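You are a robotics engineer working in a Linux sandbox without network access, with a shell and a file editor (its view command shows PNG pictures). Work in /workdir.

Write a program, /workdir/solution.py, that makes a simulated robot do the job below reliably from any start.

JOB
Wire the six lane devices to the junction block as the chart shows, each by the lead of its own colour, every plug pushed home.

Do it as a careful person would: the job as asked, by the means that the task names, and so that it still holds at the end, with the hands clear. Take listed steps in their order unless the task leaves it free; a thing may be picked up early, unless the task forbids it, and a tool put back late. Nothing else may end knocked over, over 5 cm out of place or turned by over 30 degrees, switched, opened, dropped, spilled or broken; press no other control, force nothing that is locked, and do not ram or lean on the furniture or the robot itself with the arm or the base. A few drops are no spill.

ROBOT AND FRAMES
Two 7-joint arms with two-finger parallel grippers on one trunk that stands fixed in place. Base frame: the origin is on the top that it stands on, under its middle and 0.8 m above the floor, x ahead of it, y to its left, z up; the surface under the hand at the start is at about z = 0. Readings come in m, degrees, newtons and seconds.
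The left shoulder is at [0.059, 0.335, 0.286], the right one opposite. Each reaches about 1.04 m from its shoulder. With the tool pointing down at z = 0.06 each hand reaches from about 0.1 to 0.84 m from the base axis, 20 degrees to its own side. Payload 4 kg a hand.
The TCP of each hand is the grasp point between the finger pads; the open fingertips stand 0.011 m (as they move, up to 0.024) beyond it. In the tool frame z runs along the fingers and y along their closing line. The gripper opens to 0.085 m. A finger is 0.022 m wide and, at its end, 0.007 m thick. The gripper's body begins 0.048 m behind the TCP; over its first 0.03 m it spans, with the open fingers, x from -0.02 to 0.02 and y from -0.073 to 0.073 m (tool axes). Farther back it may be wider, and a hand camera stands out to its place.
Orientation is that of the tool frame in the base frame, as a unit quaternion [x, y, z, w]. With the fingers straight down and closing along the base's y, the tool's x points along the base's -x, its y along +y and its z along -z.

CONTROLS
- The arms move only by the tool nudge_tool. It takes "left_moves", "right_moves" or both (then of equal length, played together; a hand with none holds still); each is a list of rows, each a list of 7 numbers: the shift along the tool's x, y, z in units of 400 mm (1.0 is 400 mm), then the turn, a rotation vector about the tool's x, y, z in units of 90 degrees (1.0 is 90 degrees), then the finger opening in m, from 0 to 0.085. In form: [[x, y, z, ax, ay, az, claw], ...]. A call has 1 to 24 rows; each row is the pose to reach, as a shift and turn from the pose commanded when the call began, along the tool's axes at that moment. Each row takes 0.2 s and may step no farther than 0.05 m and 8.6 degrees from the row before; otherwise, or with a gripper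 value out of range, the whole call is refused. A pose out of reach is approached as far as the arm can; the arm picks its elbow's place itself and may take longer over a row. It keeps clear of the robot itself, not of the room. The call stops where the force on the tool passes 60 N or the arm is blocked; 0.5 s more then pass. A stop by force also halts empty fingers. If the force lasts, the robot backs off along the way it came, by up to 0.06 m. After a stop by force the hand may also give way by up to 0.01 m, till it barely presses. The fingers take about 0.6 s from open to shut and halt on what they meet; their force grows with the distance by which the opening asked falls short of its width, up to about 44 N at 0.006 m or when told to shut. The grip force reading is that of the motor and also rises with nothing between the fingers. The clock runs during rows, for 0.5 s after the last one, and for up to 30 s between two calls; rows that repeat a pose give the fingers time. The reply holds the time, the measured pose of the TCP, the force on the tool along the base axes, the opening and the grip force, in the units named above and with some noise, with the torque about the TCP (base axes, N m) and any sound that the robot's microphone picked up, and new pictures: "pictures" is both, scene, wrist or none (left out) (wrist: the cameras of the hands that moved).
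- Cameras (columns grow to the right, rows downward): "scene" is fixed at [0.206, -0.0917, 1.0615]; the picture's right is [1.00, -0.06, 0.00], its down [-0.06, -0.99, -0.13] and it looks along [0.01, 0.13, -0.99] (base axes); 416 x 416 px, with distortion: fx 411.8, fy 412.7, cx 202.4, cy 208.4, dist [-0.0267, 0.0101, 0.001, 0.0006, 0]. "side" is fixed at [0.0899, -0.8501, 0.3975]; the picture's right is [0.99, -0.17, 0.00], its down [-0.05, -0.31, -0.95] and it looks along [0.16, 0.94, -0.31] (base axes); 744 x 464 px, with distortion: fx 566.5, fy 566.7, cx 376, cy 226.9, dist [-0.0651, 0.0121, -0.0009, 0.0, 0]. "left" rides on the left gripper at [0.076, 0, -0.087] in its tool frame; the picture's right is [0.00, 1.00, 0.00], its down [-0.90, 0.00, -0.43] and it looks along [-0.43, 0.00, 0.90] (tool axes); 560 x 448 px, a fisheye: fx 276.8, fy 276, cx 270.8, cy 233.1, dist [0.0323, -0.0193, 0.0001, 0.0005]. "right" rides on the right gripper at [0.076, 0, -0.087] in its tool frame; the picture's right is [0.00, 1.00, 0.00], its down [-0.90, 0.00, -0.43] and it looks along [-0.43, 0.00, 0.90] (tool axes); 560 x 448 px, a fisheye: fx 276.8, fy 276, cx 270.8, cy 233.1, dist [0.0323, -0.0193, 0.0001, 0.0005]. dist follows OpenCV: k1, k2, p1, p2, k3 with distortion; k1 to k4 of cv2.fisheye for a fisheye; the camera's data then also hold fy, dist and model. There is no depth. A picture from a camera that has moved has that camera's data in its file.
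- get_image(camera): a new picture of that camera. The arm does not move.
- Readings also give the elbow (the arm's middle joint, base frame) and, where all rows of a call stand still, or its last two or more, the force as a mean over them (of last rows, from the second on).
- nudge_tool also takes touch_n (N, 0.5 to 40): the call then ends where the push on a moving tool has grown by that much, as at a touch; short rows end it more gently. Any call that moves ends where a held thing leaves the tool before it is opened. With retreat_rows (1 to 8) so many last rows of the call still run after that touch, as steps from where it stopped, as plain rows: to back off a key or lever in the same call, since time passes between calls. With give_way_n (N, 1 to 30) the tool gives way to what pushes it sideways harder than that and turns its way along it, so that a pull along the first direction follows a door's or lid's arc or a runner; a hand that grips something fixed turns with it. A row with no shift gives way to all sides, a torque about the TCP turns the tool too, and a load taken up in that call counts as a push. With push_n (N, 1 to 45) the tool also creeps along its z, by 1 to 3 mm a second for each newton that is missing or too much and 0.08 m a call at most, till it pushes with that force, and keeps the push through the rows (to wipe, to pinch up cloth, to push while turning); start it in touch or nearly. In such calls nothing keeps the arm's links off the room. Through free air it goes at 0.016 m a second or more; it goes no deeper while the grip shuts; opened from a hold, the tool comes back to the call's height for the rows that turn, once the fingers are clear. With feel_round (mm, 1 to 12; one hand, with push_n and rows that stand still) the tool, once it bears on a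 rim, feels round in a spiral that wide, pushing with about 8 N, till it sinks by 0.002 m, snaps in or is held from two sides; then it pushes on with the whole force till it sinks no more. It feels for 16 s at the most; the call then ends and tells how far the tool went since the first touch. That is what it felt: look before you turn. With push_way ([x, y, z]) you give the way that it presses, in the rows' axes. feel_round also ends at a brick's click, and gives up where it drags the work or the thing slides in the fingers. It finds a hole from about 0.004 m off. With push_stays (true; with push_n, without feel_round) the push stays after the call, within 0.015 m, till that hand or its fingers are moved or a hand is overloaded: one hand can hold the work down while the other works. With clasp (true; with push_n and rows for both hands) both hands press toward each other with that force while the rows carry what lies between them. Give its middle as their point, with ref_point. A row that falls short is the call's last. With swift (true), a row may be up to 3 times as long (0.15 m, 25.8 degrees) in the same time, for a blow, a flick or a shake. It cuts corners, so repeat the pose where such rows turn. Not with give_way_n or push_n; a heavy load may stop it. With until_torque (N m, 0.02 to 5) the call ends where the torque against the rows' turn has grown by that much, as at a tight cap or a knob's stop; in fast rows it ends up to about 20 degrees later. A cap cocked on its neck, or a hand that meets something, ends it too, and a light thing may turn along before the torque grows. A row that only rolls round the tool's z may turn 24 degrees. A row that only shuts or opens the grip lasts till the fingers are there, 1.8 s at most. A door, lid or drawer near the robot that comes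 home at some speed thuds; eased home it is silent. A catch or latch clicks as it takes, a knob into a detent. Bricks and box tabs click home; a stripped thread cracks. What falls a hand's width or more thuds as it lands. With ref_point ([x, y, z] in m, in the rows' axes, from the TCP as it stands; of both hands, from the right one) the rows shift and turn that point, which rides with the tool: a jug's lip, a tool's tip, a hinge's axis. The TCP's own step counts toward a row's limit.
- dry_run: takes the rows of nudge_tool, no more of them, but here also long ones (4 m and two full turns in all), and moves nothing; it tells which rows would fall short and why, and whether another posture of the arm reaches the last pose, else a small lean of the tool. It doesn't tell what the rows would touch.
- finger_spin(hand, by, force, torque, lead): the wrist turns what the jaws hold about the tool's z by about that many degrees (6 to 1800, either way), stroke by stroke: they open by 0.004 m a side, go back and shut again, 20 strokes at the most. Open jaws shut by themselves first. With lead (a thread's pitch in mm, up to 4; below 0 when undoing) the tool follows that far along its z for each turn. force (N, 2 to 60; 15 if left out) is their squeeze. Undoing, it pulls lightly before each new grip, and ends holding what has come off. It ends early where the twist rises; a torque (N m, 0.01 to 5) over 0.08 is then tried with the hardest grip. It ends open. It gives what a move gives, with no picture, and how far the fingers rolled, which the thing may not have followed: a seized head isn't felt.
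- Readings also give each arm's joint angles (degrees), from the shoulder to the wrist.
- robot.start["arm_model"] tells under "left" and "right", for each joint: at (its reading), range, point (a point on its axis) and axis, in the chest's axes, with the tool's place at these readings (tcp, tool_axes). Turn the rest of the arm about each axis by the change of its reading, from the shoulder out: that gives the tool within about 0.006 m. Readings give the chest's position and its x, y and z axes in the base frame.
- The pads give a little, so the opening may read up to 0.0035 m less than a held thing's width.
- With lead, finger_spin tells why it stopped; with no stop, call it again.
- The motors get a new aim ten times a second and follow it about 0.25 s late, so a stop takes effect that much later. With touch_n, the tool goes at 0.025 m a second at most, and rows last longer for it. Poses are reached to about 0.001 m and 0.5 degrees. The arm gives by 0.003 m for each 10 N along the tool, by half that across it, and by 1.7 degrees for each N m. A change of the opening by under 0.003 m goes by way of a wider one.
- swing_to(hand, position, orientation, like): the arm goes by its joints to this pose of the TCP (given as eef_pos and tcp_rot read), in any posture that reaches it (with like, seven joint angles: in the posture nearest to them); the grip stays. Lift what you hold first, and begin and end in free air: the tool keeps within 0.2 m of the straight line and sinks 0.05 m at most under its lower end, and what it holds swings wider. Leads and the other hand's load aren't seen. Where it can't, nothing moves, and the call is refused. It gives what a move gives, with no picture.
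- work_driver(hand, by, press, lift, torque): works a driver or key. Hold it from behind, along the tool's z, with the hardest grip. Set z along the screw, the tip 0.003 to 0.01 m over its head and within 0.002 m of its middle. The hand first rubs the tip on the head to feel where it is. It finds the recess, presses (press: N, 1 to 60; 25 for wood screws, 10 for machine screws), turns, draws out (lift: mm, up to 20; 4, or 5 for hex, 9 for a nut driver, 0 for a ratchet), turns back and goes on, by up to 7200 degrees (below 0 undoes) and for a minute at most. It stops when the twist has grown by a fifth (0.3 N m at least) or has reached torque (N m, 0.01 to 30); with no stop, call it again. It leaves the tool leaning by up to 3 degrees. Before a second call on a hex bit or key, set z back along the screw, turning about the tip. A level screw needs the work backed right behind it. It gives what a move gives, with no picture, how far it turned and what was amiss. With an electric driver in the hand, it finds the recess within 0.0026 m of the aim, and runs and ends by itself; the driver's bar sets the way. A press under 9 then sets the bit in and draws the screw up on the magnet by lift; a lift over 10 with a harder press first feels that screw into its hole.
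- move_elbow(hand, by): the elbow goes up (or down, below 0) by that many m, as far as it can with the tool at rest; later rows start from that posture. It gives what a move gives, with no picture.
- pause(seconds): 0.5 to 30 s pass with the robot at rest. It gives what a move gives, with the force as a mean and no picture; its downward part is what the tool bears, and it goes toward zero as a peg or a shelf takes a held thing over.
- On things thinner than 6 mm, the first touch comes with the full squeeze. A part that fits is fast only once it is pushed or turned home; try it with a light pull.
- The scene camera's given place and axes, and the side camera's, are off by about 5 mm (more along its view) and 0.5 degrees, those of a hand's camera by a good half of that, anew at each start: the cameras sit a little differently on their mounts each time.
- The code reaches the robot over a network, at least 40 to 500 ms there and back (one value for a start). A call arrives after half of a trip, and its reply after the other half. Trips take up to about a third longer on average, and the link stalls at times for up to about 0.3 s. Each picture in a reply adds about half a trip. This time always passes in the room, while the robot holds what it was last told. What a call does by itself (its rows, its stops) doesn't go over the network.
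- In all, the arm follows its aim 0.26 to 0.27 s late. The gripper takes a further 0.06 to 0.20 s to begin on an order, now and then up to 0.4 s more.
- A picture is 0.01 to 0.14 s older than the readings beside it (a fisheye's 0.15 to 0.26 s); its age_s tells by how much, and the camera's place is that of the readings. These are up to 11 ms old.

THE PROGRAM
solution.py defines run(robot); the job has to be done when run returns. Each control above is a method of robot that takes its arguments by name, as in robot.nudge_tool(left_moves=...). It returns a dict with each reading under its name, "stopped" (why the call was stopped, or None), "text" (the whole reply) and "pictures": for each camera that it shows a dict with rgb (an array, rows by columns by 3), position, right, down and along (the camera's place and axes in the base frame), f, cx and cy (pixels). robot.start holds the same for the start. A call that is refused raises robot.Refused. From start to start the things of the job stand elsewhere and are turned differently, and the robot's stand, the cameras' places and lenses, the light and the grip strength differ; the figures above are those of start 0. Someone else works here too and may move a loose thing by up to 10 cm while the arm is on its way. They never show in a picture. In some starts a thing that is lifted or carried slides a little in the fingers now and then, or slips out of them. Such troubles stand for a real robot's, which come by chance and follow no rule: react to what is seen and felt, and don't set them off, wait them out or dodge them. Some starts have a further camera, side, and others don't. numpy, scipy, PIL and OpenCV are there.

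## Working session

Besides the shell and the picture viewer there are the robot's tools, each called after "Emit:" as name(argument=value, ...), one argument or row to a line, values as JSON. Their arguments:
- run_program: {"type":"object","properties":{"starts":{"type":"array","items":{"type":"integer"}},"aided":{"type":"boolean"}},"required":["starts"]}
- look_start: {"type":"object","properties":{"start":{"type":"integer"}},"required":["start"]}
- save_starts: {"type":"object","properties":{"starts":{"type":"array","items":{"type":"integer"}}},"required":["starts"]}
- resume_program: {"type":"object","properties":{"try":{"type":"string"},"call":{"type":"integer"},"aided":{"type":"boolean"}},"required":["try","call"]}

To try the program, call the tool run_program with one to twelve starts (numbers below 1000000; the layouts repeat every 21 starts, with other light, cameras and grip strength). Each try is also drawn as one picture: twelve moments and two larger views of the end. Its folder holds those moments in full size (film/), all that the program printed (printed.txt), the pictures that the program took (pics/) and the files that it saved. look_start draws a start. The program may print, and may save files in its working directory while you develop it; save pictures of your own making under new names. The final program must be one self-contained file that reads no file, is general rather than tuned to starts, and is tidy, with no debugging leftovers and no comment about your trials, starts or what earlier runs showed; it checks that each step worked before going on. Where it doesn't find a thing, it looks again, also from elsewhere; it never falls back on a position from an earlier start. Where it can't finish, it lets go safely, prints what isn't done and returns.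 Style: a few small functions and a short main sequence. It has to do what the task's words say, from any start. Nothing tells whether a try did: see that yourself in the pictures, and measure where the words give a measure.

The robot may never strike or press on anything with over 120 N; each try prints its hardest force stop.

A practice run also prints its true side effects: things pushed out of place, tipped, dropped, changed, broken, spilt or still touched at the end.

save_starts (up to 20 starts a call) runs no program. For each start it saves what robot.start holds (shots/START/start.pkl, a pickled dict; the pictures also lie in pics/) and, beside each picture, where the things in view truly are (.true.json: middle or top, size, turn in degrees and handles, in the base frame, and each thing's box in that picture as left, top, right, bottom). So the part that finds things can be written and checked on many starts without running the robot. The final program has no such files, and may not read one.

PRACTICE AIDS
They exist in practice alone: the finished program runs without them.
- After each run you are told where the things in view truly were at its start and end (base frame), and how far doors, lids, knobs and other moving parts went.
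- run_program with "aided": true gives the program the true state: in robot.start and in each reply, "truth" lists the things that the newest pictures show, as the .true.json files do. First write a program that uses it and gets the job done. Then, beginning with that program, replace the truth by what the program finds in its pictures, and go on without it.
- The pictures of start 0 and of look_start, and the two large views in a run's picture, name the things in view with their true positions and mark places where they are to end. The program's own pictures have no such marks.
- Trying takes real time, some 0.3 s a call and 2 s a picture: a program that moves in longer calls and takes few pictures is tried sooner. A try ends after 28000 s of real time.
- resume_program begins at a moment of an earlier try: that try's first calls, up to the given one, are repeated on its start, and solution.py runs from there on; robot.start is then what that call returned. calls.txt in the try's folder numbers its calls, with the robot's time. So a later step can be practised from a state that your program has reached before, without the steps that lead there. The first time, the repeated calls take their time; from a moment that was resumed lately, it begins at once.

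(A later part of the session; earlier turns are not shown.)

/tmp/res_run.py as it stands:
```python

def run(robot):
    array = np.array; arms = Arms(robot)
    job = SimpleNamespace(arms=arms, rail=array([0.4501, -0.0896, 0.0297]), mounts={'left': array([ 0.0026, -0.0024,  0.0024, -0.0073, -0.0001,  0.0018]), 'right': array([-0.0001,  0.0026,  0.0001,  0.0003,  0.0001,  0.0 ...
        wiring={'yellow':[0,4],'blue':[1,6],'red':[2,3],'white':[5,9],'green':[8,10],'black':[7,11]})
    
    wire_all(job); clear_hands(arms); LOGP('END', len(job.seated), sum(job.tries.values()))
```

```bash
cd /workdir; cat src/e_job.py
```

```text
# ---------------------------------------------------------------- looking round

def locate_rail(arms):
    for x, y in [(0.35, 0.14), (0.32, 0.11), (0.36, 0.18)]:
        pictures = arms.look((0, -0.06, 0), x, y, 0.17, lean=14)
        for hand in HANDS:
            arms.unwind(hand)
        votes, rail = max((find_rail(View(picture)) for _, picture in pictures), key=lambda found: found[0])
        LOGP('rail', votes, rail)
        if votes > 7:
            return rail, pictures
    raise Trouble("the row of sockets is not in sight")


def calibrate(arms, rail, pictures):
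    """Measure the rail from close by and correct both hand cameras on its sockets."""
    mounts = dict.fromkeys(HANDS, np.zeros(6))
    for aside in (0, 0.04, -0.03):
        for x, y, z, yaw, lean in [(-0.06, 0.17, 0.08, 0, 12), (-0.07, 0.2, 0.07, -25, 8),
                                   (-0.07, 0.2, 0.07, 30, 8), (-0.05, 0.24, 0.06, 0, 0)]:
            pictures += arms.look(rail, x, y + aside, z, yaw, lean)
        for reach in (0.012, 0.003):
            rail, mounts, support = adjust(pictures, rail, mounts, reach)
        LOGP('survey', rail, mounts, support)
        if support >= 14:
            return rail, mounts, [View(picture, mounts[hand]) for hand, picture in pictures]
    raise Trouble("the sockets are not clear in the pictures")


def learn_wiring(arms, rail, mounts, views):
    homes = {hand: (place(rail, [-0.06, side * 0.18, 0.2]), tool(rail[2])) for hand, side in HANDS.items()}
    arms.move(homes)
    for hand, y in [("right", -0.2), ("left", 0.16), ("right", -0.13)]:
        arms.swing(hand, place(rail, [-0.08, y, 0.38]), tool(rail[2], 35))
        chart = View(arms.picture(hand), mounts[hand])
        arms.swing(hand, *homes[hand])
        try:
            return read_chart(chart, views, rail)
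        except Trouble as trouble:
            print(f"Looking again: {trouble}.")
    raise Trouble("the chart cannot be read")


def free_sockets(job, colour):
    return [socket for socket in job.wiring[colour] if socket not in job.seated]


def seated_pose(job, socket):
    return np.r_[place(job.rail, SOCKETS[socket] - [0.016, 0, 0]), job.rail[2], 0]


def views_from(job, x, y, z, lean):
    return [View(picture, job.mounts[hand]) for hand, picture in job.arms.look(job.rail, x, y, z, lean=lean)]


def plugs_in(job, view, spots):
    """The plugs at these spots, without those that sit in sockets."""
    taken = np.array([seated_pose(job, socket)[:3] for socket in job.seated]).reshape(-1, 3)
    taken += (taken - view.eye) * 0.022 / (view.eye[2] - SOCKET_Z)
    plugs = [plug_at(view, spot) for spot in spots if all(np.linalg.norm(taken - spot, axis=1) > 0.013)]
    return [plug for plug in plugs if plug.trust > 0.1 and all(np.linalg.norm(taken - plug.pose[:3], axis=1) > 0.013)]


def alike(first, second, reach=0.006):
    return np.linalg.norm(first[:2] - second[:2]) < reach and np.cos(np.radians(first[3] - second[3])) > 0.96


def pooled(job, sightings):
    """The likeliest plugs from each picture's sightings: one that is half hidden counts if several pictures agree on it."""
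    def doubt(plug, seen):
        return 1 - max((other.trust for other in seen if other.colour == plug.colour and alike(other.pose, plug.pose)), default=0)

    ranked = [plug._replace(trust=1 - np.prod([doubt(plug, seen) for seen in sightings]))
              for plug in sorted(sum(sightings, []), key=lambda plug: -plug.trust)]
    plugs = []
    for plug in sorted(ranked, key=lambda plug: -plug.trust):
        apart = all(np.linalg.norm(plug.pose[:2] - other.pose[:2]) > 0.015 for other in plugs)
        wanted = len(free_sockets(job, plug.colour)) - sum(other.colour == plug.colour for other in plugs)
        if plug.trust > 0.3 and apart and wanted:
            plugs.append(plug)
    return plugs


def loose_plugs(job):
    """The plugs that lie on the bench; looks from more places while some are missing."""
    sightings, job.views = [], []
    for x, y, lean in [(-0.06, 0.18, -5), (-0.08, 0.29, -15), (-0.13, 0.12, -20), (-0.05, 0.23, 8), (-0.17, 0.15, -25)]:
        views = views_from(job, x, y, 0.2, lean)
        sightings += [plugs_in(job, view, spots_on_bench(view, job.rail)) for view in views]
        job.views += views
        plugs = pooled(job, sightings)
        LOGP('plugs', ' '.join(f"{p.colour[:3]}({p.pose[0]*1000:.0f},{p.pose[1]*1000:.0f},{p.pose[3]:.0f}){p.trust*100:.0f}" for p in plugs))
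        sure = sum(plug.trust > 0.45 for plug in plugs)
        if sure == 12 - len(job.seated) or (sure and len(job.views) == 6):
            break
    return plugs


def looks_home(job, views, colour, socket):
    """Whether a picture shows a plug right up against this socket."""
    home = seated_pose(job, socket)
    for view in views:
        if view.shows(home[:3]) and abs(view.eye[1] - home[1]) < 0.22:
            pose = fit_plug(view, home, [0.002, 0.001, 0, 2, 0])
            seen = judge_body(view, pose)[0]
            clear = edge_scores(view, pose[None], 0.001)[0] > 0.62 or (seen.colour == colour and seen.trust > 0.45)
            LOGP('home?', socket, colour, seen.colour, round(seen.trust, 2), (pose - home)[[0, 1, 3]], np.array(DEBUG['judge'][:5]).round(2))
            if clear and np.all(abs(pose - home)[:2] < [0.0016, 0.003]):
                return True
    return False


# ---------------------------------------------------------------- choosing

def socket_for(job, plug, plugs):
    """A lead's left plug goes to its left socket."""
    free = free_sockets(job, plug.colour)
    for other in plugs:
        if other is not plug and other.colour == plug.colour:
            return free[int(plug.pose[1] < other.pose[1])]
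    return min(free, key=lambda socket: abs(seated_pose(job, socket)[1] - plug.pose[1]))


def cord_between(first, second):
    """Roughly where a lead lies, from pin to pin, when its plugs are at these poses."""
    ends = on_plugs(np.array([first, second]), np.array([[0.016, 0, 0], [-1, 0, 0]]))[..., :2]
    t = np.linspace(0, 1, 80)[:, None]
    for bulge in np.arange(0.05, 0.4, 0.01):
        a, b = ends[:, 0] + bulge * (ends[:, 1] - ends[:, 0])
        cord = (1 - t) ** 3 * ends[0, 0] + 3 * t * (1 - t) * ((1 - t) * a + t * b) + t ** 3 * ends[1, 0]
        if np.linalg.norm(np.diff(cord, axis=0), axis=1).sum() > 0.48:
            break
    return cord


def hindrance(job, plugs, colour, cord, seated):
    """How much a lead's cord, coming down from its seated plugs, would lie in the way of each loose plug."""
    out = np.min([np.linalg.norm(cord - pose[:2], axis=1) for pose in seated], 0)
    width, poses = 0.022 + 0.1 * out, np.array([plug.pose for plug in plugs])
    zones = on_plugs(poses, np.outer([-0.03, 0, 0.03], [1, 0, 0]))[:, :, None, :2]
    cover = 0.022 / width * np.exp(-(np.linalg.norm(zones - cord, axis=-1) / width) ** 2)
    own = np.array([plug.colour == colour for plug in plugs])
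    cover[own, :, 45:] = 0
    cramped = np.interp(seen_from(job.rail, poses[:, :3])[:, 0], [-0.1, -0.06], [1, 4])
    close = np.interp(np.hypot(poses[:, 0] - SHOULDER[0], abs(poses[:, 1]) - SHOULDER[1]), [0.2, 0.26], [1, 0])
    dragged = 3 * np.maximum(np.linalg.norm(poses[:, :2] - seated[0][:2], axis=1) - 0.26, 0) + 0.3 * close
    return cover.max(2).mean(1) * (cramped + close) + own * dragged


def hooking(job, plug, goal, colour, cord):
    """Lifting a plug out of another lead's loop hooks the two together: the worse, the farther apart they belong."""
    inside = np.clip(cv2.pointPolygonTest(np.float32(cord), plug.pose[:2].tolist(), True) / 0.02 + 0.7, 0, 1)
    way = np.linspace(plug.pose, moved(goal, -0.03), 30)[:, None, :2]
    crosses = np.clip(2 - np.linalg.norm(way - cord, axis=-1).min() / 0.012, 0, 1)
    mine, other = SOCKET_Y[job.wiring[plug.colour]], SOCKET_Y[job.wiring[colour]]
    return (plug.colour != colour) * inside * crosses * (0.2 + 7 * max(mine[1] - other[0], other[1] - mine[0], 0))


def next_move(job, plugs):
    """(plug, socket) to begin the order of work in which cords come down least on plugs still to be picked."""
    sockets = [socket_for(job, plug, plugs) for plug in plugs]
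    goals = [seated_pose(job, socket) for socket in sockets]
    leads = {colour: frozenset(k for k, plug in enumerate(plugs) if plug.colour == colour) for colour in COLOURS}

    @lru_cache(None)
    def lead_costs(colour, done):
        seated = [seated_pose(job, socket) for socket in job.wiring[colour] if socket in job.seated]
        seated, loose = seated + [goals[k] for k in done], leads[colour] - done
        ends, costs = seated + [plugs[k].pose for k in loose], np.zeros(len(plugs))
        if ends:
            cord = cord_between(ends[0], ends[-1])
            costs += [hooking(job, plug, goal, colour, cord) for plug, goal in zip(plugs, goals)]
        if seated:
            costs += hindrance(job, plugs, colour, cord, seated)
        for k, mate in permutations(loose, 2):
            costs[k] += 0.3 * ((goals[k][1] > plugs[mate].pose[1]) != (plugs[k].pose[1] > plugs[mate].pose[1]))
        return costs

    @lru_cache(None)
    def costs_after(done):
        now = sum(lead_costs(colour, done & lead) for colour, lead in leads.items())
        return {k: now[k] + min(costs_after(done | {k}).values(), default=0) for k in range(len(plugs)) if k not in done}

    costs = [cost + 0.1 * np.linalg.norm(goals[k][:2] - plugs[k].pose[:2]) + 0.5 * max(job.tries[sockets[k]] - 3, 0)
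             + (plugs[k].trust < 0.45) for k, cost in costs_after(frozenset()).items()]
    LOGP('costs', ' '.join(f"{p.colour[:3]}{s}:{c:.2f}" for c, p, s in zip(costs, plugs, sockets)))
    return plugs[np.argmin(costs)], sockets[np.argmin(costs)]


def grip_pose(pose, grip):
    """The tool's pose with the fingertips on both sides of a plug."""
    orientation = tool(pose[3] + grip.flip, grip.lean)
    middle = on_plugs(pose[None], np.array([[-0.002, 0, 0]]))[0, 0]
    return middle - orientation.apply([0, 0, 0.022]) + 0.008 * abs(np.sin(np.radians(grip.lean))) * UP, orientation


def hover_pose(pose, grip, viewpoint):
    """The tool's pose that has the camera at `viewpoint` from a plug, which is then clear of the bench's glare."""
    orientation = tool(pose[3] + grip.flip, grip.lean - 15 * (-15 < grip.lean <= 0))
    eye = pose[:3] + turn(pose[3] + grip.flip).apply(viewpoint)
    return eye - orientation.apply([0.076, 0, -0.087]), orientation


def within_reach(job, hand, position, orientation):
    """Whether the arm is neither folded nor stretched at this pose, and its elbow clear of the lamp."""
    shoulder = SHOULDER * [1, HANDS[hand], 1]
    arm = position - orientation.apply([0, 0, WRIST]) - shoulder
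    length, way = np.linalg.norm(arm), unit(arm)
    if not 0.255 < length < 0.69:
        return False
    along = (UPPER_ARM ** 2 - FOREARM ** 2 + length ** 2) / (2 * length)
    raised = along * way + np.sqrt(UPPER_ARM ** 2 - along ** 2) * unit(UP - way[2] * way)
    elbows = seen_from(job.rail, shoulder + Rotation.from_rotvec(np.outer([-15, -25, -35], way), degrees=True).apply(raised))
    return np.linalg.norm(elbows - np.clip(elbows, *LAMP), axis=1).min() > 0.065


def choose_grip(job, hands, path, viewpoint=None):
    """The plainest way of holding with which one of these hands reaches the poses of a path, or None."""
    for flip, lean, hand in product((0, 180), (0, -12, 12, -24, 24, -36, 36), hands):
        grip = Grip(hand, lean, flip)
        poses = [grip_pose(pose, grip) for pose in path]
        poses.append((np.r_[poses[-1][0][:2], CARRY_Z], poses[-1][1]))
        if viewpoint:
            poses.insert(0, hover_pose(path[-1], grip, viewpoint))
        if all(within_reach(job, hand, *pose) for pose in poses) and job.arms.reaches(hand, poses):
            return grip
    return None


def choose_entries(job, view, plug, misses):
    """Ways for the fingers to come down on bare bench and get to the plug or its cord, best first; misses change the order."""
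    pose, (cord, clear) = plug.pose, follow_cord(view, plug, 18)
    busy = strangers(view, pose, cord[clear > 0.2, :3])
    footprints = {opening: sum(weight * cv2.boxFilter(busy, -1, box, normalize=False) for weight, box in [(1, size), (0.3, (47, 27))])
                  for opening, size in [(GAP, (37, 29)), (SHUT, (15, 31))]}
    entries = [Entry([moved(pose, along / 1000), pose], GAP, 0) for along in range(-56, 57, 4)]
    entries += [Entry([moved(pose, along, across), moved(pose, along), pose], SHUT, 0)
                for along in (0.043, 0.052, 0.061) for across in np.linspace(-0.028, 0.028, 9)]
    entries += [Entry([cord[k] - [0, 0, 0.004, 0, 0]], GAP, 0.034 + 0.006 * k) for k in range(1, 15) if clear[k - 1:k + 2].min() > 0.2]

    def cost(entry):
        start = entry.path[0]
        offset = seen_from(pose[[0, 1, 3]], start[:3])
        met = footprints[entry.opening][tuple(np.round(1000 * (offset - ZONE[0, 0])[:2]).astype(int))]
        slide = np.linalg.norm(offset[:2])
        rubs = seen_from(job.rail, start[:3])[0] > -0.014 - 0.065 * abs(np.sin(np.radians(start[3] - job.rail[2])))
        effort = [35, 35, -50][misses % 3] + 200 * slide if entry.behind else 400 * slide + 20 * misses * (slide < 0.025)
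        return met + effort + 1000 * rubs

    LOGP('straight', round(cost(entries[14])), 'best', [round(cost(e)) for e in sorted(entries, key=cost)[:1]], 'misses', misses)
    return sorted(entries, key=cost)


def bare_place(job, grip, near, behind):
    """The tool's pose that lays a plug, held `behind` its middle, on bare bench in easy reach close to `near`."""
    points = place(job.rail, BENCH)
    odd = np.min([np.where(view.shows(points), np.clip(oddness(view, points) - 0.8, 0, 1), 1) for view in job.views], 0)
    cost = cv2.blur(odd, (25, 35)) + 0.5 * np.linalg.norm((points - near)[..., :2], axis=-1) + (BENCH[..., 0] > -0.075)
    cost += sum(0.2 * (np.linalg.norm((points - plug.pose[:3])[..., :2], axis=-1) < 0.05) for plug in job.plugs)
    for spot in points[::4, ::4].reshape(-1, 3)[cost[::4, ::4].argsort(None)]:
        pose = np.r_[spot[:2], 0.009, job.rail[2] - HANDS[grip.hand] * grip.flip / 6, 0]
        for lean in (0, -12, -24) if behind else (grip.lean,):
            goal = grip_pose(moved(pose, -behind), grip._replace(lean=lean))
            if within_reach(job, grip.hand, *goal) and within_reach(job, grip.hand, *grip_pose(moved(pose, -0.02), Grip(grip.hand, 0, 0))):
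                return goal
    raise Trouble("there is no room to lay a plug down")


# ---------------------------------------------------------------- picking and plugging

def visit(job, goals, **options):
    """Take a hand to its goal; a hand without one waits at its own end of the rail."""
    waiting = {hand: (place(job.rail, [-0.05, side * 0.3, 0.17]), tool(job.rail[2], -10)) for hand, side in HANDS.items()}
    return job.arms.move({**waiting, **goals}, **options)


def find_again(job, view, plug):
    """The plug as a closer picture shows it, or None; where cords hide its colour, its outline in the same place will do."""
    pose = fit_plug(view, plug.pose, [0.002, 0.002, 0, 5, 0])
    spots = [spot for spot in spots_on_bench(view, job.rail) if np.linalg.norm(spot[:2] - pose[:2]) < 0.04]
    seen = [other for other in [judge_plug(view, pose), *plugs_in(job, view, [pose[:3], *spots])]
            if other.colour == plug.colour and other.trust > 0.3]
    LOGP('hover', [(p.pose.round(4).tolist(), round(float(p.trust), 2)) for p in seen], (pose - plug.pose)[[0, 1, 3]], edge_scores(view, pose[None], 0.001).round(2))
    if seen:
        best = max(seen, key=lambda other: other.trust - 5 * np.linalg.norm(other.pose[:2] - plug.pose[:2]))
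        return best._replace(pose=fit_plug(view, best.pose, [0.001, 0.001, 0, 2, 0]))
    if alike(pose, plug.pose, 0.005) and edge_scores(view, pose[None], 0.001)[0] > 0.62:
        return plug._replace(pose=pose)
    return None


def hover(job, plug, socket):
    """Bring a hand over a plug and measure it anew: (plug, hand, view), or None if it is not there."""
    here = seen_from(job.rail, plug.pose[:3])[1]
    hands = sorted((hand for hand in HANDS if HANDS[hand] * here > -0.16), key=lambda hand: -HANDS[hand] * (here + SOCKET_Y[socket]))
    viewpoints = deque([(-0.064, 0, 0.185), (-0.06, 0.055, 0.18), (-0.06, -0.055, 0.18), (-0.11, 0, 0.17)])
    viewpoints.rotate(-(job.tries[socket] // 3))
    visit(job, {})
    for hand in hands:
        job.arms.unwind(hand)
    for _ in range(4):
        seen, grip = None, choose_grip(job, hands, [plug.pose], viewpoints[0])
        LOGP('grip', grip)
        if grip and visit(job, {grip.hand: hover_pose(plug.pose, grip, viewpoints[0])}, rest=3):
            view = View(job.arms.picture(grip.hand), job.mounts[grip.hand])
            seen = find_again(job, view, plug)
        if not seen:
            viewpoints.rotate(-1)
        elif alike(seen.pose, plug.pose, 0.012):
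            return seen, grip.hand, view
        plug = seen or plug
    return None


def take_hold(job, grip, entry):
    """Come down at the entry, slide along its path, brushing cords aside, and shut the fingers; True if they hold."""
    arms, hand = job.arms, grip.hand
    (position, orientation), *slides = (grip_pose(pose, grip) for pose in entry.path)
    arms.opening[hand] = entry.opening
    if not arms.move_exactly(hand, position + 0.04 * UP, orientation):
        return False
    arms.shift(hand, -0.04 * UP, touch_n=6)
    LOGP('down', arms.pose(hand)[0] - position, arms.read(hand, 'ft_force'))
    if arms.pose(hand)[0][2] > position[2] + 0.0025 + 0.003 * bool(entry.behind):
        return False
    for pose in slides:
        if np.linalg.norm(pose[0] - arms.aim[hand][0]) > 0.002:
            arms.move({hand: pose}, touch_n=5)
        if np.linalg.norm(pose[0] - arms.aim[hand][0]) > 0.02:
            arms.move({hand: (position, orientation)}, touch_n=5)
            return False
        if arms.opening[hand] == SHUT:
            arms.grip(hand, GAP)
    width = arms.grip(hand, SHUT)
    LOGP('pick', arms.pose(hand)[0] - grip_pose(entry.path[-1], grip)[0], width, arms.read(hand, 'ft_force'))
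    return width > 0.0006


def holds(arms, hand):
    """Whether the fingers are shut on a plug's body."""
    return abs(arms.read(hand, "gripper_width") - 0.016) < 0.0025


def carry(arms, hand, position, orientation, height=CARRY_Z, pull=6):
    """Lift what the hand holds over the other plugs and bring it above this pose; False if a cord holds it back."""
    return (arms.shift(hand, (height - arms.aim[hand][0][2]) * UP, touch_n=pull)
            and arms.move({hand: (np.r_[position[:2], height], orientation)}, touch_n=pull))


def press(arms, hand, way, newtons):
    """Use the arm's give to bear on a held plug with about this force; gives how far along `way` the hand stands."""
    arms.shift(hand, (newtons + arms.read(hand, "ft_force") @ way) / STIFFNESS * way, rest=2)
    return arms.pose(hand)[0] @ way


def push_home(job, hand):
    """Push the held plug inward till it bears; True if it then stands a light pull."""
    arms, inward = job.arms, turn(job.rail[2]).apply([1.0, 0, 0])
    arms.shift(hand, 0.045 * inward, touch_n=22)
    LOGP('push', seen_from(job.rail, arms.pose(hand)[0]), arms.read(hand, "ft_force"), arms.reply.get('heard'))
    home = press(arms, hand, inward, 6)
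    force = arms.read(hand, "ft_force")   # LOGP
    fast = home - press(arms, hand, inward, -6) < 0.0026
    LOGP('pull', fast, round(1000 * (home - arms.pose(hand)[0] @ inward), 1), force, arms.read(hand, "ft_force"), arms.reply.get('heard'))
    if fast:
        press(arms, hand, inward, 10)
        LOGP('pull True again', round(1000 * (home - arms.pose(hand)[0] @ inward), 1), arms.read(hand, "ft_force"))
        press(arms, hand, inward, 0)
        LOGP('pull True rest', round(1000 * (home - arms.pose(hand)[0] @ inward), 1), arms.read(hand, "ft_force"))
    arms.aim[hand] = arms.pose(hand)
    return fast


def plug_in(job, hand, socket):
    """Carry the plug just taken from the bench to its socket; True if it snaps in there and holds."""
    arms = job.arms
    before, orientation = place(job.rail, SOCKETS[socket] + [-0.046, 0, arms.pose(hand)[0][2] - 0.0075]), tool(job.rail[2])
    if not carry(arms, hand, before, orientation, pull=min(5 + job.tries[socket], 15)):
        return False
    for feel in (False, True):
        if not (arms.move_exactly(hand, before, orientation, step=0.012) and holds(arms, hand)):
            return False
        job.arms.robot.get_image(camera=hand)   # LOGP
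        arms.heard.discard("snap")
        if feel:
            arms.move({hand: arms.aim[hand]}, rest=4, push_n=18, push_way=[-1, 0, 0], feel_round=6)
            arms.aim[hand] = arms.pose(hand)
        if push_home(job, hand) and "snap" in arms.heard:
            return True
    arms.move({hand: (before, orientation)}, step=0.01)
    return False


def lay_down(job, grip, pose, socket, behind):
    """Put the plug that lay at `pose` where it is easier to take, drawing it out backwards if it is held by its cord."""
    arms, hand = job.arms, grip.hand
    position, orientation = bare_place(job, grip, (2 * pose[:3] + seated_pose(job, socket)[:3]) / 3, behind)
    LOGP('lay down', position, behind)
    if not behind or arms.shift(hand, 0.04 * UP + 0.03 * unit(arms.aim[hand][0] - pose[:3]), touch_n=5):
        carry(arms, hand, position, orientation, CARRY_Z + behind / 2)
    if behind: job.arms.robot.get_image(camera=hand)   # LOGP
    arms.shift(hand, (position[2] - arms.aim[hand][0][2]) * UP, touch_n=4)


def let_go(arms, hand):
    """Open the fingers and rise, giving slack to any cord that hangs on them."""
    arms.grip(hand, GAP)
    for _ in range(5):
        if arms.shift(hand, max(0.11 - arms.aim[hand][0][2], 0.01) * UP - [0.004, 0, 0], touch_n=3):
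            break
        arms.shift(hand, 0.02 * unit(arms.read(hand, "ft_force") * [1, 1, 0]), touch_n=3)


def wire(job, plug, socket):
    """Try to seat one plug; one that cannot be held square to its socket is only laid in a better place."""
    arms, found = job.arms, hover(job, plug, socket)
    if found is None:
        return
    plug, hand, view = found
    pose, entries = plug.pose, choose_entries(job, view, plug, job.misses[socket])[:8]
    entry, grip = next(((entry, grip) for entry in entries if (grip := choose_grip(job, [hand], entry.path))), (None, None))
    if grip is None:
        return
    LOGP('entry', seen_from(pose[[0, 1, 3]], entry.path[0][:3])[:2].round(3), entry.opening, 'behind', round(entry.behind, 3), grip)
    job.misses[socket] += 1
    if take_hold(job, grip, entry):
        behind = entry.behind or 0.025 * (not holds(arms, hand))
        if behind or grip.lean or grip.flip or not within_reach(job, hand, *grip_pose(seated_pose(job, socket), grip)):
            job.misses[socket] = 0
        elif plug_in(job, hand, socket):
            job.seated.add(socket)
        if socket not in job.seated and arms.read(hand, "gripper_width") > 0.0006:
            lay_down(job, grip, pose, socket, behind)
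    let_go(arms, hand)


def feels_home(job, socket):
    """Take hold of whatever sits in a socket, push it home and try it."""
    arms, hand = job.arms, "left" if SOCKET_Y[socket] > 0 else "right"
    position, orientation = grip_pose(moved(seated_pose(job, socket), -0.003), Grip(hand, 0, 0))
    arms.opening[hand] = GAP
    visit(job, {hand: (position + 0.06 * UP - [0.006, 0, 0], orientation)})
    fast = (arms.move_exactly(hand, position + 0.025 * UP, orientation) and arms.shift(hand, -0.025 * UP, touch_n=5)
            and arms.grip(hand, SHUT) > 0.013 and push_home(job, hand))
    let_go(arms, hand)
    LOGP('FELT', socket, fast)
    return fast


def inspect(job):
    """Look at every socket, and feel those that do not look as they are thought to be."""
    job.arms.heard.discard("pop")
    views = views_from(job, -0.04, 0.17, 0.15, 0)
    for colour, sockets in job.wiring.items():
        for socket in sockets:
            if looks_home(job, views, colour, socket) != (socket in job.seated):
                (job.seated.add if feels_home(job, socket) else job.seated.discard)(socket)


def wire_all(job):
    for _ in range(40):
        job.plugs = loose_plugs(job)
        if job.plugs:
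            plug, socket = next_move(job, job.plugs)
            LOGP('>>>', plug.colour, socket)
            wire(job, plug, socket)
            job.tries[socket] += 1
            if socket not in job.seated: LOGP('MISS')
        if "pop" in job.arms.heard or len(job.seated) == 12 or not job.plugs:
            inspect(job)
        if len(job.seated) == 12 and "pop" not in job.arms.heard:
            return
        if not job.plugs or max(job.tries.values()) > 7: return   # LOGP


def clear_hands(arms):
    """Set down whatever is still held and raise both hands."""
    for hand in HANDS:
        if arms.opening[hand] == SHUT:
            arms.shift(hand, (0.023 - arms.aim[hand][0][2]) * UP, touch_n=4)
            let_go(arms, hand)
        arms.shift(hand, max(0.2 - arms.aim[hand][0][2], 0) * UP)


def run(robot):
    arms = Arms(robot)
    job = SimpleNamespace(arms=arms, wiring={}, seated=set(), tries=Counter(), misses=Counter())
    try:
        job.rail, job.mounts, views = calibrate(arms, *locate_rail(arms))
        job.wiring = learn_wiring(arms, job.rail, job.mounts, views)
        LOGP(job.wiring)
        wire_all(job)
    except (Trouble, robot.Refused) as trouble:
        print(f"Giving up: {trouble}.")
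    clear_hands(arms)
    LOGP('END', len(job.seated), sum(job.tries.values()))
    unfinished = [colour for colour in COLOURS if colour not in job.wiring or free_sockets(job, colour)]
    print(f"Not done: the {', '.join(unfinished)} lead(s)." if unfinished else "All six leads are wired as the chart shows.")
```

```bash
cd /workdir; cat src/b_rail.py src/b2_chart.py src/c_plugs.py; cat dev/log_hook.py; cat dev/build.sh dev/edit.py dev/tr.sh
```

```text
# ---------------------------------------------------------------- rail and chart

def dark_spots(grey, radius):
    """How much darker each place is than the darkest point of a ring round it, from 0 to 1."""
    smooth = cv2.GaussianBlur(grey, (0, 0), radius / 4)
    ring = np.zeros((2 * radius + 1,) * 2, np.uint8)
    cv2.circle(ring, (radius, radius), radius, 1)
    around = cv2.erode(smooth, ring)
    return np.clip((around - smooth) / (around + 10), 0, 1)


def find_rail(view):
    """The rail's pose at which most sockets fall on dark spots, and how many do."""
    best = (0, None)
    for yaw in (0, -3, 3, -6, 6):
        for x in np.arange(0.35, 0.58, 0.005):
            strip = place((x, 0, yaw), grid([0, 0.6, SOCKET_Z + 0.018], [0, -0.001, 0], [0, 0, -0.001], 1200, 37))
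            spots = dark_spots(view.colours(strip).mean(2), 6)
            spots = np.minimum(cv2.dilate(spots, np.ones((3, 3))) / 0.15, 1)[8:-8]
            votes = sum(spots[:, k:k + 580] for k in np.round(310 - 1000 * SOCKET_Y).astype(int)).max(0)
            if votes.max() > best[0]:
                middle = place((x, 0, yaw), [0, 0.29 - votes.argmax() / 1000, 0])
                best = (votes.max(), np.array([middle[0], middle[1], yaw]))
    return best


def find_hole(view, rail, socket, reach):
    """The pixel of a socket's hole within `reach` of where it is expected, or None."""
    step, n = 0.00025, int(reach / 0.00025) + 21
    patch = place(rail, grid(SOCKETS[socket] + [0, n * step, n * step], [0, -step, 0], [0, 0, -step], 2 * n + 1, 2 * n + 1))
    if unit(patch[n, n] - view.eye)[0] < 0.4:
        return None
    hole = cv2.GaussianBlur((np.hypot(*np.mgrid[-20:21, -20:21]) > 12).astype(np.float32), (0, 0), 3)
    match = cv2.matchTemplate(view.colours(patch).mean(2), hole, cv2.TM_CCOEFF_NORMED)
    row, column = np.unravel_index(match.argmax(), match.shape)
    if match.max() < 0.85 or {row, column} & {0, len(match) - 1}:
        return None
    return view.pixels(patch[row + 20, column + 20])


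def adjust(pictures, rail, mounts, reach):
    """Fit the rail's pose and both camera mounts to the holes in [(hand, picture)]."""
    holes = [(hand, picture, socket, find_hole(View(picture, mounts[hand]), rail, socket, reach))
             for hand, picture in pictures for socket in range(12)]
    holes = [hole for hole in holes if hole[3] is not None]

    def unpack(x):
        return x[:3], {"left": x[3:9], "right": x[9:]}

    def misfit(x):
        pose, mount = unpack(x)
        sockets = place(pose, SOCKETS)
        pixels = [View(picture, mount[hand]).pixels(sockets[k]) - seen for hand, picture, k, seen in holes]
        return np.concatenate(pixels + [x[3:] / np.tile([0.02] * 3 + [0.03] * 3, 2)])

    fit = least_squares(misfit, np.r_[rail, mounts["left"], mounts["right"]], loss="soft_l1", f_scale=0.3, x_scale="jac")
    close = np.hypot(*fit.fun[:-12].reshape(-1, 2).T) < 0.8
    support = min(sum(ok for ok, hole in zip(close, holes) if hole[0] == hand) for hand in HANDS)
    return *unpack(fit.x), support


def colour_costs(rgb, neutral):
    """How unlike each lead colour `rgb` is, beside something neutral in the same light."""
    tint = np.log(rgb + 25) - 0.5 * np.log(neutral + 25)
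    chroma = complex(tint[0] - (tint[1] + tint[2]) / 2, 0.866 * (tint[1] - tint[2]))
    vivid = np.clip((abs(chroma) - 0.1) / 0.2, 0, 1)
    bright = np.clip((rgb.sum() / (neutral.sum() + 1) - 0.7) / 0.25, 0, 1)
    costs = {name: 1 - vivid + abs(np.angle(chroma / np.exp(1j * np.radians(hue)))) for name, hue in HUES.items()}
    costs.update(white=vivid + 1 - bright, black=vivid + bright)
    return np.array([costs[name] for name in COLOURS])


def name_colours(samples):
    """The colour names of six (rgb, neutral) samples, each name once."""
    costs = np.array([colour_costs(*sample) for sample in samples])
    rows, names = linear_sum_assignment(costs)
    if costs[rows, names].max() > 0.9:
        raise Trouble("the colours on the chart or on the devices are not clear")
    return [COLOURS[k] for k in names]


def patch_colour(view, rail, middle, down):
    points = place(rail, grid(middle + np.array([0, 0.01, 0]), [0, -0.002, 0], down, 11, 2))
    return np.median(view.colours(points).reshape(-1, 3), 0)


def device_colours(views, rail):
    """The colour of the band at each device's foot."""
    samples = []
    for socket in DEVICES:
        clear = [view for view in views if find_hole(view, rail, socket, 0.002) is not None]
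        if not clear:
            raise Trouble("a device is not in sight")
        samples.append([np.median([patch_colour(view, rail, [0, SOCKET_Y[socket], z], -0.001 * UP) for view in clear], 0)
                        for z in (0.009, 0.019)])
    return name_colours(samples)


def read_chart(chart, views, rail):
    """{colour: its two sockets, left first}; the chart's digits are matched with those on the block."""
    rows = CHART_ROW + np.outer(range(6), 0.0296 * CHART_DOWN)
    colours = name_colours([[patch_colour(chart, rail, row + [0, y, 0], 0.002 * CHART_DOWN) for y in (SWATCH_Y, PAPER_Y)]
                            for row in rows])
    digits = [chart.colours(place(rail, grid(row + [0, DIGIT_Y + 0.016, 0] - 0.02 * CHART_DOWN,
                                             [0, -0.0005, 0], 0.0005 * CHART_DOWN, 65, 81))).mean(2) for row in rows]
    likeness = np.zeros((6, 6))
    for k, port in enumerate(PORTS):
        for view in views:
            if find_hole(view, rail, port, 0.002) is not None:
                glyph = view.colours(place(rail, grid([0, SOCKET_Y[port] + 0.0063, 0.0595], [0, -0.00035, 0], -0.00035 * UP, 37, 54)))
                matches = [cv2.matchTemplate(digit, glyph.mean(2), cv2.TM_CCOEFF_NORMED).max() for digit in digits]
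                likeness[:, k] = np.maximum(likeness[:, k], matches)
    ports = linear_sum_assignment(-likeness)[1]
    DEBUG['likeness'] = likeness
    if likeness[range(6), ports].min() < 0.6:
        raise Trouble("the chart's port numbers are not clear")
    devices = dict(zip(device_colours(views, rail), DEVICES))
    return {colour: sorted([devices[colour], PORTS[port]]) for colour, port in zip(colours, ports)}


# ---------------------------------------------------------------- plugs
# A plug's pose is (x, y, z, yaw, pitch) of its body's middle; its own x runs from the boot to the pin.

def plug_edges():
    """Samples along the edges of the body and the sides of the boot: point, way, two face normals, radius."""
    x, y, z = np.eye(3)
    edges = [(a * x + 6 * (s * y + t * z), x, s * y, t * z, 2) for a in (-12, -6, 0, 6, 12) for s in (-1, 1) for t in (-1, 1)]
    for u, v in ((y, z), (z, y)):
        edges += [(14 * s * x + 6 * t * v + a * u, u, s * x, t * v, 2) for s in (-1, 1) for t in (-1, 1)
                  for a in ((-4.5, -1.5, 1.5, 4.5) if s > 0 else (-5.8, 5.8))]
    edges += [(-a * x, s * x, 0 * x, 0 * x, 4.7 - (a - 16) * 0.16) for a in (20, 23, 26) for s in (-1, 1)]
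    point, way, first, second, radius = (np.array(column, float) for column in zip(*edges))
    return point / 1000, way, first, second, radius[:, None] / 1000


EDGES = plug_edges()
TOP = grid([-0.011, -0.004, 0.008], [0.0044, 0, 0], [0, 0.004, 0], 6, 3).reshape(-1, 3)
BOOT = grid([-0.026, -0.001, 0.001], [0.002, 0, 0], [0, 0.002, 0], 3, 2).reshape(-1, 3)
ZONE = grid([-0.15, -0.09, 0], [0, 0.001, 0], [0.001, 0, 0], 181, 241)
BENCH = grid([0, 0.6, 0.012], [0, -0.002, 0], [-0.002, 0, 0], 600, 200)


def on_plugs(poses, points):
    """Points in plugs' own axes, in the base frame: one row for each pose."""
    return np.asarray(points) @ turn(poses[:, 3], poses[:, 4]).as_matrix().transpose(0, 2, 1) + poses[:, None, :3]


def moved(pose, along, across=0.0):
    return np.r_[on_plugs(pose[None], [[along, across, 0]])[0, 0], pose[3:]]


def outline(view, poses, margin):
    """The colours `margin` inside and outside the outline of a plug at each pose, and which samples count."""
    point, way, first, second, radius = EDGES
    sight = unit(turn(poses[:, 3], poses[:, 4]).inv().apply(view.eye - poses[:, :3])[:, None] - point)
    normal = unit(np.cross(way, sight))
    normal *= np.where((normal * (first + second)).sum(-1, keepdims=True) < 0, -1, 1)
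    counts = (sight * first).sum(-1) * (sight * second).sum(-1) <= 0
    return *(view.colours(on_plugs(poses, point + normal * (radius + side * margin))) for side in (-1, 1)), counts


def edge_scores(view, poses, margin):
    inside, outside, counts = outline(view, poses, margin)
    contrast = np.linalg.norm(np.sqrt(inside + 4) - np.sqrt(outside + 4), axis=-1)
    return (counts * contrast / (contrast + 1.5)).sum(1) / counts.sum(1)


def fit_plug(view, pose, spread, rounds=6, score=edge_scores):
    """The pose near `pose` whose outline lies best on the picture's edges."""
    random, pixel = np.random.default_rng(0), np.linalg.norm(pose[:3] - view.eye) / view.picture["f"]
    best = pose
    for shrink in 0.6 ** np.arange(rounds):
        poses = np.vstack([best, best + shrink * np.asarray(spread) * random.normal(size=(120, 5))])
        scores = score(view, poses, max(1.3 * pixel, 0.6 * shrink * max(spread[:3])))
        best = poses[scores.argmax()]
    return best


def judge_body(view, pose):
    """The plug whose body the picture may show at this pose, with a trust from 0 to 1, and the ground's colour."""
    poses, pixel = pose[None], np.linalg.norm(pose[:3] - view.eye) / view.picture["f"]
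    top = view.colours(on_plugs(poses, TOP))[0]
    _, outside, counts = outline(view, poses, 0.004)
    body, ground = np.median(top, 0), np.median(outside[counts], 0)
    costs = colour_costs(body, ground)
    apart = np.linalg.norm(np.sqrt(body) - np.sqrt(ground)) + np.clip(ground.min() - 215, 0, 20) / 10
    uneven = np.linalg.norm(np.sqrt(top) - np.sqrt(body), axis=1) / (apart + 1)
    edge = edge_scores(view, poses, 1.5 * pixel)[0]
    DEBUG['judge'] = (edge, costs.min(), apart, uneven.mean(), np.median(uneven), body, ground)
    doubts = [1.4 - costs.min(), apart - 0.7, 1.5 - 2.5 * np.median(uneven), max(1.2 - uneven.mean(), 0.75)]
    return Plug(pose, COLOURS[costs.argmin()], body, edge * np.clip(doubts, 0, 1).prod()), ground


def follow_cord(view, plug, steps):
    """Poses 6 mm apart along the cord behind a plug, and how clearly its colour shows at each, up to 1."""
    paths, scores = np.r_[moved(plug.pose, -0.028) - [0, 0, 0.003, 0, 0], 0][None, None], np.zeros(1)
    for _ in range(steps):
        bends = np.tile([-40, -26, -15, -6, 0, 6, 15, 26, 40], len(paths))
        paths, scores = np.repeat(paths, 9, 0), np.repeat(scores, 9)
        ends = paths[:, -1] + np.outer(bends, [0, 0, 0, 1, 0, 0])
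        probes = on_plugs(ends, [[-0.006, 0, 0], [-0.006, -0.004, 0], [-0.006, 0.004, 0]])
        unlike = np.linalg.norm(np.sqrt(view.colours(probes)) - np.sqrt(plug.rgb), axis=-1)
        stands_out = unlike[:, 1:].min(1) - unlike[:, 0]
        ends[:, :3], ends[:, 5] = probes[:, 0], np.tanh((stands_out + 1 - unlike[:, 0] / 2) / 2)
        scores += np.tanh(stands_out / 2) - (bends / 25) ** 2 / (1 + abs(bends) / 40)
        keep = np.argsort(-scores)[:100]
        paths, scores = np.concatenate([paths, ends[:, None]], 1)[keep], scores[keep]
    return paths[0, 1:, :5], paths[0, 1:, 5]


def judge_plug(view, pose):
    """The plug that may lie at this pose; it is trusted less without a dark boot and a cord behind its body."""
    plug, ground = judge_body(view, pose)
    if plug.trust < 0.1:
        return plug
    boot, pin = (np.median(view.colours(on_plugs(pose[None], points))[0].max(1)) for points in (BOOT, BOOT * [-1, 1, 1]))
    cord = np.maximum(follow_cord(view, plug, 6)[1], 0).mean()
    doubts = [3.2 - 3.3 * boot / (ground.max() + 1), 1.45 - 0.5 * boot / (pin + 1), 0.7 + 0.4 * cord]
    return plug._replace(trust=plug.trust * np.clip(doubts, [0.6 * cord, 0.7, 0], 1).prod())


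def oddness(view, points):
    """How much each point of a 2 mm grid differs from the bench round it."""
    image = view.colours(points).astype(np.uint8)
    return np.linalg.norm(np.sqrt(image + 4.0) - np.sqrt(cv2.medianBlur(image, 25) + 4.0), axis=-1).astype(np.float32)


def clutter(view, points):
    """From 0 to 1: whether a cord or an edge, rather than a soft shadow, is at each point of a 1 mm grid."""
    image = np.log(view.colours(points) + 40)
    bend = cv2.GaussianBlur(image, (0, 0), 1.2) - cv2.GaussianBlur(image, (0, 0), 2.4)
    return np.clip(20 * np.linalg.norm(3 * bend - 2 * bend.mean(2, keepdims=True), axis=-1) - 1.3, 0, 1)


def strangers(view, pose, cord):
    """The clutter in the ZONE round a plug, without the plug's own edges and these points of its own cord."""
    def cells(points):
        flat = view.eye + (points - view.eye) * (view.eye[2] - pose[2]) / (view.eye[2] - points[:, 2:])
        return np.int32(np.round(1000 * (seen_from(pose[[0, 1, 3]], flat) - ZONE[0, 0])[:, 1::-1]))

    own = np.zeros(ZONE.shape[:2], np.uint8)
    for points, radius in [(on_plugs(pose[None], EDGES[0])[0], 8), (moved(pose, 0.022)[None, :3], 8), (cord, 7)]:
        for cell in cells(points):
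            cv2.circle(own, cell.tolist(), radius, 1, -1)
    cv2.fillConvexPoly(own, cv2.convexHull(cells(on_plugs(pose[None], TOP * [0.8, 0.5, 1])[0])), 0)
    points = on_plugs(pose[None], ZONE.reshape(-1, 3)).reshape(ZONE.shape)
    return np.maximum(clutter(view, points), np.float32(0.02) * ~view.shows(points)) * (1 - own)


def spots_on_bench(view, rail):
    """Places in front of the rail where something thicker than a cord stands out from the bench."""
    points = place(rail, BENCH)
    odd = cv2.GaussianBlur(cv2.morphologyEx(oddness(view, points), cv2.MORPH_OPEN, np.ones((3, 3))), (0, 0), 2.5)
    near = np.linalg.norm((points - view.eye)[..., :2], axis=-1) < 1.5 * view.eye[2]
    peaks = (odd == maximum_filter(odd, 9)) & (odd > 0.7) & near & view.shows(points)
    peaks[:4] = False
    return points[peaks][np.argsort(-odd[peaks])[:40]]


def plug_at(view, spot):
    """The best guess at a plug lying on the bench with its body or its boot at this spot."""
    poses = np.array([[spot[0], spot[1], 0.008, yaw, 0] for yaw in range(-180, 180, 15)], float)
    shifts = np.array([[along, across, 0] for along in (-8, -4, 0, 4, 8, 18, 22) for across in (-3, 0, 3)]) / 1000
    poses = np.c_[on_plugs(poses, shifts).reshape(-1, 3), np.repeat(poses[:, 3:], len(shifts), 0)]
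    dark = view.colours(on_plugs(poses, BOOT)).max(2).mean(1)
    scores = edge_scores(view, poses, 0.0025) * (1 - 0.3 * np.minimum(dark / np.percentile(dark, 75), 1))
    facing = np.cos(np.radians(poses[:, 3] - poses[scores.argmax(), 3]))
    fits = [fit_plug(view, poses[(scores * among).argmax()], [0.003, 0.003, 0, 8, 0], 5) for among in (facing > 0, facing < 0)]
    return max((judge_plug(view, pose) for pose in fits), key=lambda plug: plug.trust)




import pickle as _pk, time as _tm
np.set_printoptions(precision=4, suppress=True, linewidth=200)
class _Log:
    def __init__(s, robot):
        s._r = robot; s.start = robot.start; s.Refused = robot.Refused; s.log = [('start', {}, robot.start)]; s.t = 0; s.lines = []
    def __getattr__(s, name):
        f = getattr(s._r, name)
        def call(**k):
            o = f(**k); s.t = o.get('t', s.t)
            small = dict(o); small['pictures'] = {h: {**p, 'rgb': cv2.imencode('.png', p['rgb'])[1]} for h, p in o.get('pictures', {}).items()}
            s.log.append((name, k, small))
            if o.get('heard') not in (None, 'snap'): LOGP('HEARD', o['heard'])
            if o.get('stopped') and 'sank' not in o['stopped']: LOGP('STOP', o['stopped'])
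            if name != 'dry_run' and 'out of reach' in o['text']: LOGP('REACH', [l for l in o['text'].split('\n') if 'reach' in l])
            if name == 'dry_run' and 'fall short' in o['text']: LOGP('DRY', o['text'][:200])
            return o
        return call
LOG = None
def LOGP(*a):
    if LOG is not None:
        LOG.lines.append(f'[{len(LOG.log)-1} {LOG.t:.0f}s] ' + ' '.join(map(str, a)))
        if a[0] in ('END',): print(*a)
_run = run
def run(robot):
    global LOG
    LOG = r = _Log(robot); t = _tm.time()
    try: _run(r)
    finally:
        _pk.dump(r.log, open('log.pkl', 'wb')); open('trace.txt', 'w').write('\n'.join(r.lines) + '\n'); print('real time', round(_tm.time() - t), 'cpu', round(_tm.process_time()))
#!/bin/sh
cd /workdir; cat src/a_head.py src/b_rail.py src/b2_chart.py src/c_plugs.py src/d_arms.py src/e_job.py dev/log_hook.py > solution.py; python3 -c "import solution" && wc -l solution.py
def edit(f,*pairs):
    f='/workdir/src/'+f; s=open(f).read()
    for a,b in pairs:
        assert s.count(a)==1,(s.count(a),a)
        s=s.replace(a,b)
    open(f,'w').write(s)
def between(f,a,b,new):
    f='/workdir/src/'+f; s=open(f).read(); i=s.index(a); j=s.index(b,i) if b else len(s)
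    open(f,'w').write(s[:i]+new+s[j:])
#!/bin/sh
# compact trace: only what is unusual
for r in "$@"; do echo "== $r"; python3 - "$r" <<'P'
import sys,re,os
T=open(f'/workdir/runs/{sys.argv[1]}/trace.txt').read().split('\n'); out=[]; dry=0
for k,l in enumerate(T):
    nxt=T[k+1] if k+1<len(T) else ''
    if 'DRY' in l: dry+=1; continue
    if any(s in l for s in (' costs ','pull True',' hover [(',' survey ',"{'yellow",' rail ',' straight ')) or (' plugs ' in l and not os.environ.get('PLUGS')): continue
    if ' push ' in l and 'snap' in l: continue
    if 'STOP' in l and ' push ' in nxt: continue
    if ' grip ' in l and 'lean=0, flip=0' in l: continue
    if 'home?' in l and not os.environ.get('HOME_'): continue
    m=re.search(r' down \[(.*?)\]',l)
    if m and float(m[1].split()[2])<0.0025: continue
    m=re.search(r' pick \[(.*?)\] (\S+)',l)
    if m and abs(float(m[2])-0.016)<0.001 and max(abs(float(x)) for x in m[1].split())<0.004: continue
    if 'entry [0. 0.] 0.024 behind 0 ' in l and 'lean=0, flip=0' in l: continue
    l=re.sub(r'stopped in row \d+ |; the commanded pose.*|Grip\(hand=\S+ lean=0, flip=0\)|behind 0 ','',l).replace('the force on the tool changed by as much as was asked','touch')
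    l=re.sub(r'^\[(\d+) \d+s\]',r'\1',l)[:200]
    if dry: l+=f' (dry {dry})'; dry=0
    if '>>>' in l or not out: out.append(l)
    else: out[-1]+=' | '+l
print('\n'.join(o for o in out if '|' in o))
P
done
```

```bash
cd /workdir; cat dev/off.py dev/pics.py dev/res.py; cat /tmp/c.py; ls runs; ls dev
```

```text
import sys,re,time; sys.path.insert(0,'/workdir/dev'); sys.path.insert(0,'/workdir')
import solution
from solution import *
from pics import load
from mont import mont
array=np.array
W={'yellow':[0,4],'blue':[1,6],'red':[2,3],'white':[5,9],'green':[8,10],'black':[7,11]}
def setup(run):
    log=load(run); T=open(f'/workdir/runs/{run}/trace.txt').read().split('\n')
    m=[re.search(r'survey \[(.*?)\] (\{.*\})',l) for l in T if 'survey' in l][-1]; rail=np.array(m[1].split(),float); mounts=eval(m[2])
    return log,T,SimpleNamespace(rail=rail,mounts=mounts,wiring=W,seated=set(),tries=Counter(),misses=Counter(),views=[],plugs=[])
def verbose(on=True): solution.LOGP=(lambda *a:print('   ',*a)) if on else (lambda *a:None)
import sys,pickle,cv2,numpy as np
sys.path.insert(0,'/workdir/dev')
from mont import mont
def load(run):
    log=pickle.load(open(f'/workdir/runs/{run}/log.pkl','rb'))
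    for n,k,o in log[1:]:
        for h,p in o.get('pictures',{}).items():
            if p['rgb'].ndim<3: p['rgb']=cv2.imdecode(p['rgb'],1)
    return log
if __name__=='__main__':
    # usage: cols scale run:idx[l|r] ...
    ims=[]; cache={}
    for a in sys.argv[3:]:
        if ':' in a: run,a=a.split(':')
        if run not in cache: cache={run:load(run)}
        log=cache[run]; want=a[-1] if a[-1] in 'lr' else ''; i=int(a.rstrip('lr'))
        for h,p in log[i][2]['pictures'].items():
            if h.startswith(want):
                im=p['rgb'][:330,:,::-1].copy(); cv2.putText(im,f'{run[-7:]} {i} {h}',(3,322),0,0.55,(0,255,255),1); ims.append(im)
    mont(ims,'/tmp/m1.png',int(sys.argv[1]),float(sys.argv[2]))
# usage: res.py run call [extra python line] -> builds solution.py that resumes wiring from that call
import sys,re,subprocess
run,call=sys.argv[1],int(sys.argv[2]); T=open(f'/workdir/runs/{run}/trace.txt').read().split('\n')
m=[re.search(r'survey \[(.*?)\] (\{.*\})',l) for l in T if 'survey' in l][-1]; seated=set()
for l in T:
    q=re.match(r'\[(\d+) \d+s\] (.*)',l)
    if not q or int(q[1])>call: continue
    b=q[2]
    if b.startswith('>>>') and int(q[1])<call: cur=int(b.split()[2]); seated.add(cur)
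    elif b.startswith('MISS'): seated.discard(cur)
    elif b.startswith('FELT'): (seated.add if 'True' in b else seated.discard)(int(b.split()[1]))
open('/tmp/res_run.py','w').write(f'''
def run(robot):
    array = np.array; arms = Arms(robot)
    job = SimpleNamespace(arms=arms, rail=array({[float(x) for x in m[1].split()]}), mounts={m[2]}, seated={seated or 'set()'}, tries=Counter(), misses=Counter(),
        wiring={{'yellow':[0,4],'blue':[1,6],'red':[2,3],'white':[5,9],'green':[8,10],'black':[7,11]}})
    {sys.argv[3] if len(sys.argv)>3 else ''}
    wire_all(job); clear_hands(arms); LOGP('END', len(job.seated), sum(job.tries.values()))
''')
print(seated); subprocess.run(['sh','/workdir/dev/exp.sh','/tmp/res_run.py'])
import sys; sys.path.insert(0,'/workdir/dev')
from off import *
verbose(False); rows=[]
for run in sys.argv[1:]:
    try: log,T,job=setup(run)
    except Exception: continue
    blocks=' \n'.join(T).split('>>> ')[1:]
    for b in blocks:
        col=b.split()[0]
        m=re.search(r'\[(\d+) \d+s\] pick \[.*?\] (\S+)',b)
        if not m or abs(float(m[2])-0.016)>0.0025: continue
        i=int(m[1]); e=re.search(r'entry \[(.*?)\] (\S+) behind (\S+) Grip\(hand=\'(\w+)',b); off=np.array(e[1].split(),float); best=int(re.search(r'best \[(-?\d+)',b)[1]); miss=int(re.search(r'misses (\d)',b)[1])
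        met=best-400*np.linalg.norm(off)-20*miss*(np.linalg.norm(off)<0.025); h=e[4]
        stopped=any(log[k][2]['stopped'] for k in (i+1,i+2)); pop='HEARD pop' in b.split(' plugs ')[0]
        pic=next((k for k in range(i,i+9) if log[k][0]=='get_image'),None)
        rows.append((met,run[1:3]+'.'+run[-2:],i,col,off.tolist(),e[2],stopped,pop,log[pic][2]['pictures'][h] if pic else None))
rows.sort(key=lambda r:-r[0]); ims=[]
for r in rows:
    if r[0]>12 or r[6] or r[7]: print(round(r[0]),*r[1:8])
    if r[8] is not None and len(ims)<40:
        p=r[8]; cx,cy=int(p['cx']),int(p['cy']); im=cv2.resize(p['rgb'][cy-30:cy+100,cx-50:cx+50,::-1],None,fx=1.5,fy=1.5); cv2.putText(im,f'{r[1]} {r[2]} m{r[0]:.0f}',(2,12),0,0.42,(0,255,255),1); ims.append(im)
print(len(rows)); mont(ims,'/tmp/m1.png',10,1)
003_start4
004_start4
005_start4
006_start0
006_start12
006_start16
006_start19
006_start8
006_start9
007_start4
008_start21
008_start25
010_start42
010_start46
011_start43
011_start44
011_start45
011_start47
011_start48
011_start49
011_start50
011_start51
011_start52
011_start53
012_start45
013_start44
013_start47
013_start52
014_start54
014_start55
014_start56
014_start57
014_start58
014_start59
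014_start60
014_start61
014_start62
014_start65
015_start59
016_start63
016_start64
016_start66
016_start67
016_start68
016_start69
016_start70
016_start71
016_start72
016_start73
016_start74
016_start80
ba.py
build.sh
cal.pkl
cal.py
cam.py
chart.py
close.py
det.py
edit.py
elbow.py
ent.py
exp.sh
kin.py
log_hook.py
mont.py
mv.py
off.py
pics.py
pool.py
rails.pkl
res.py
states.py
stats.py
tr.sh
zone.py
```

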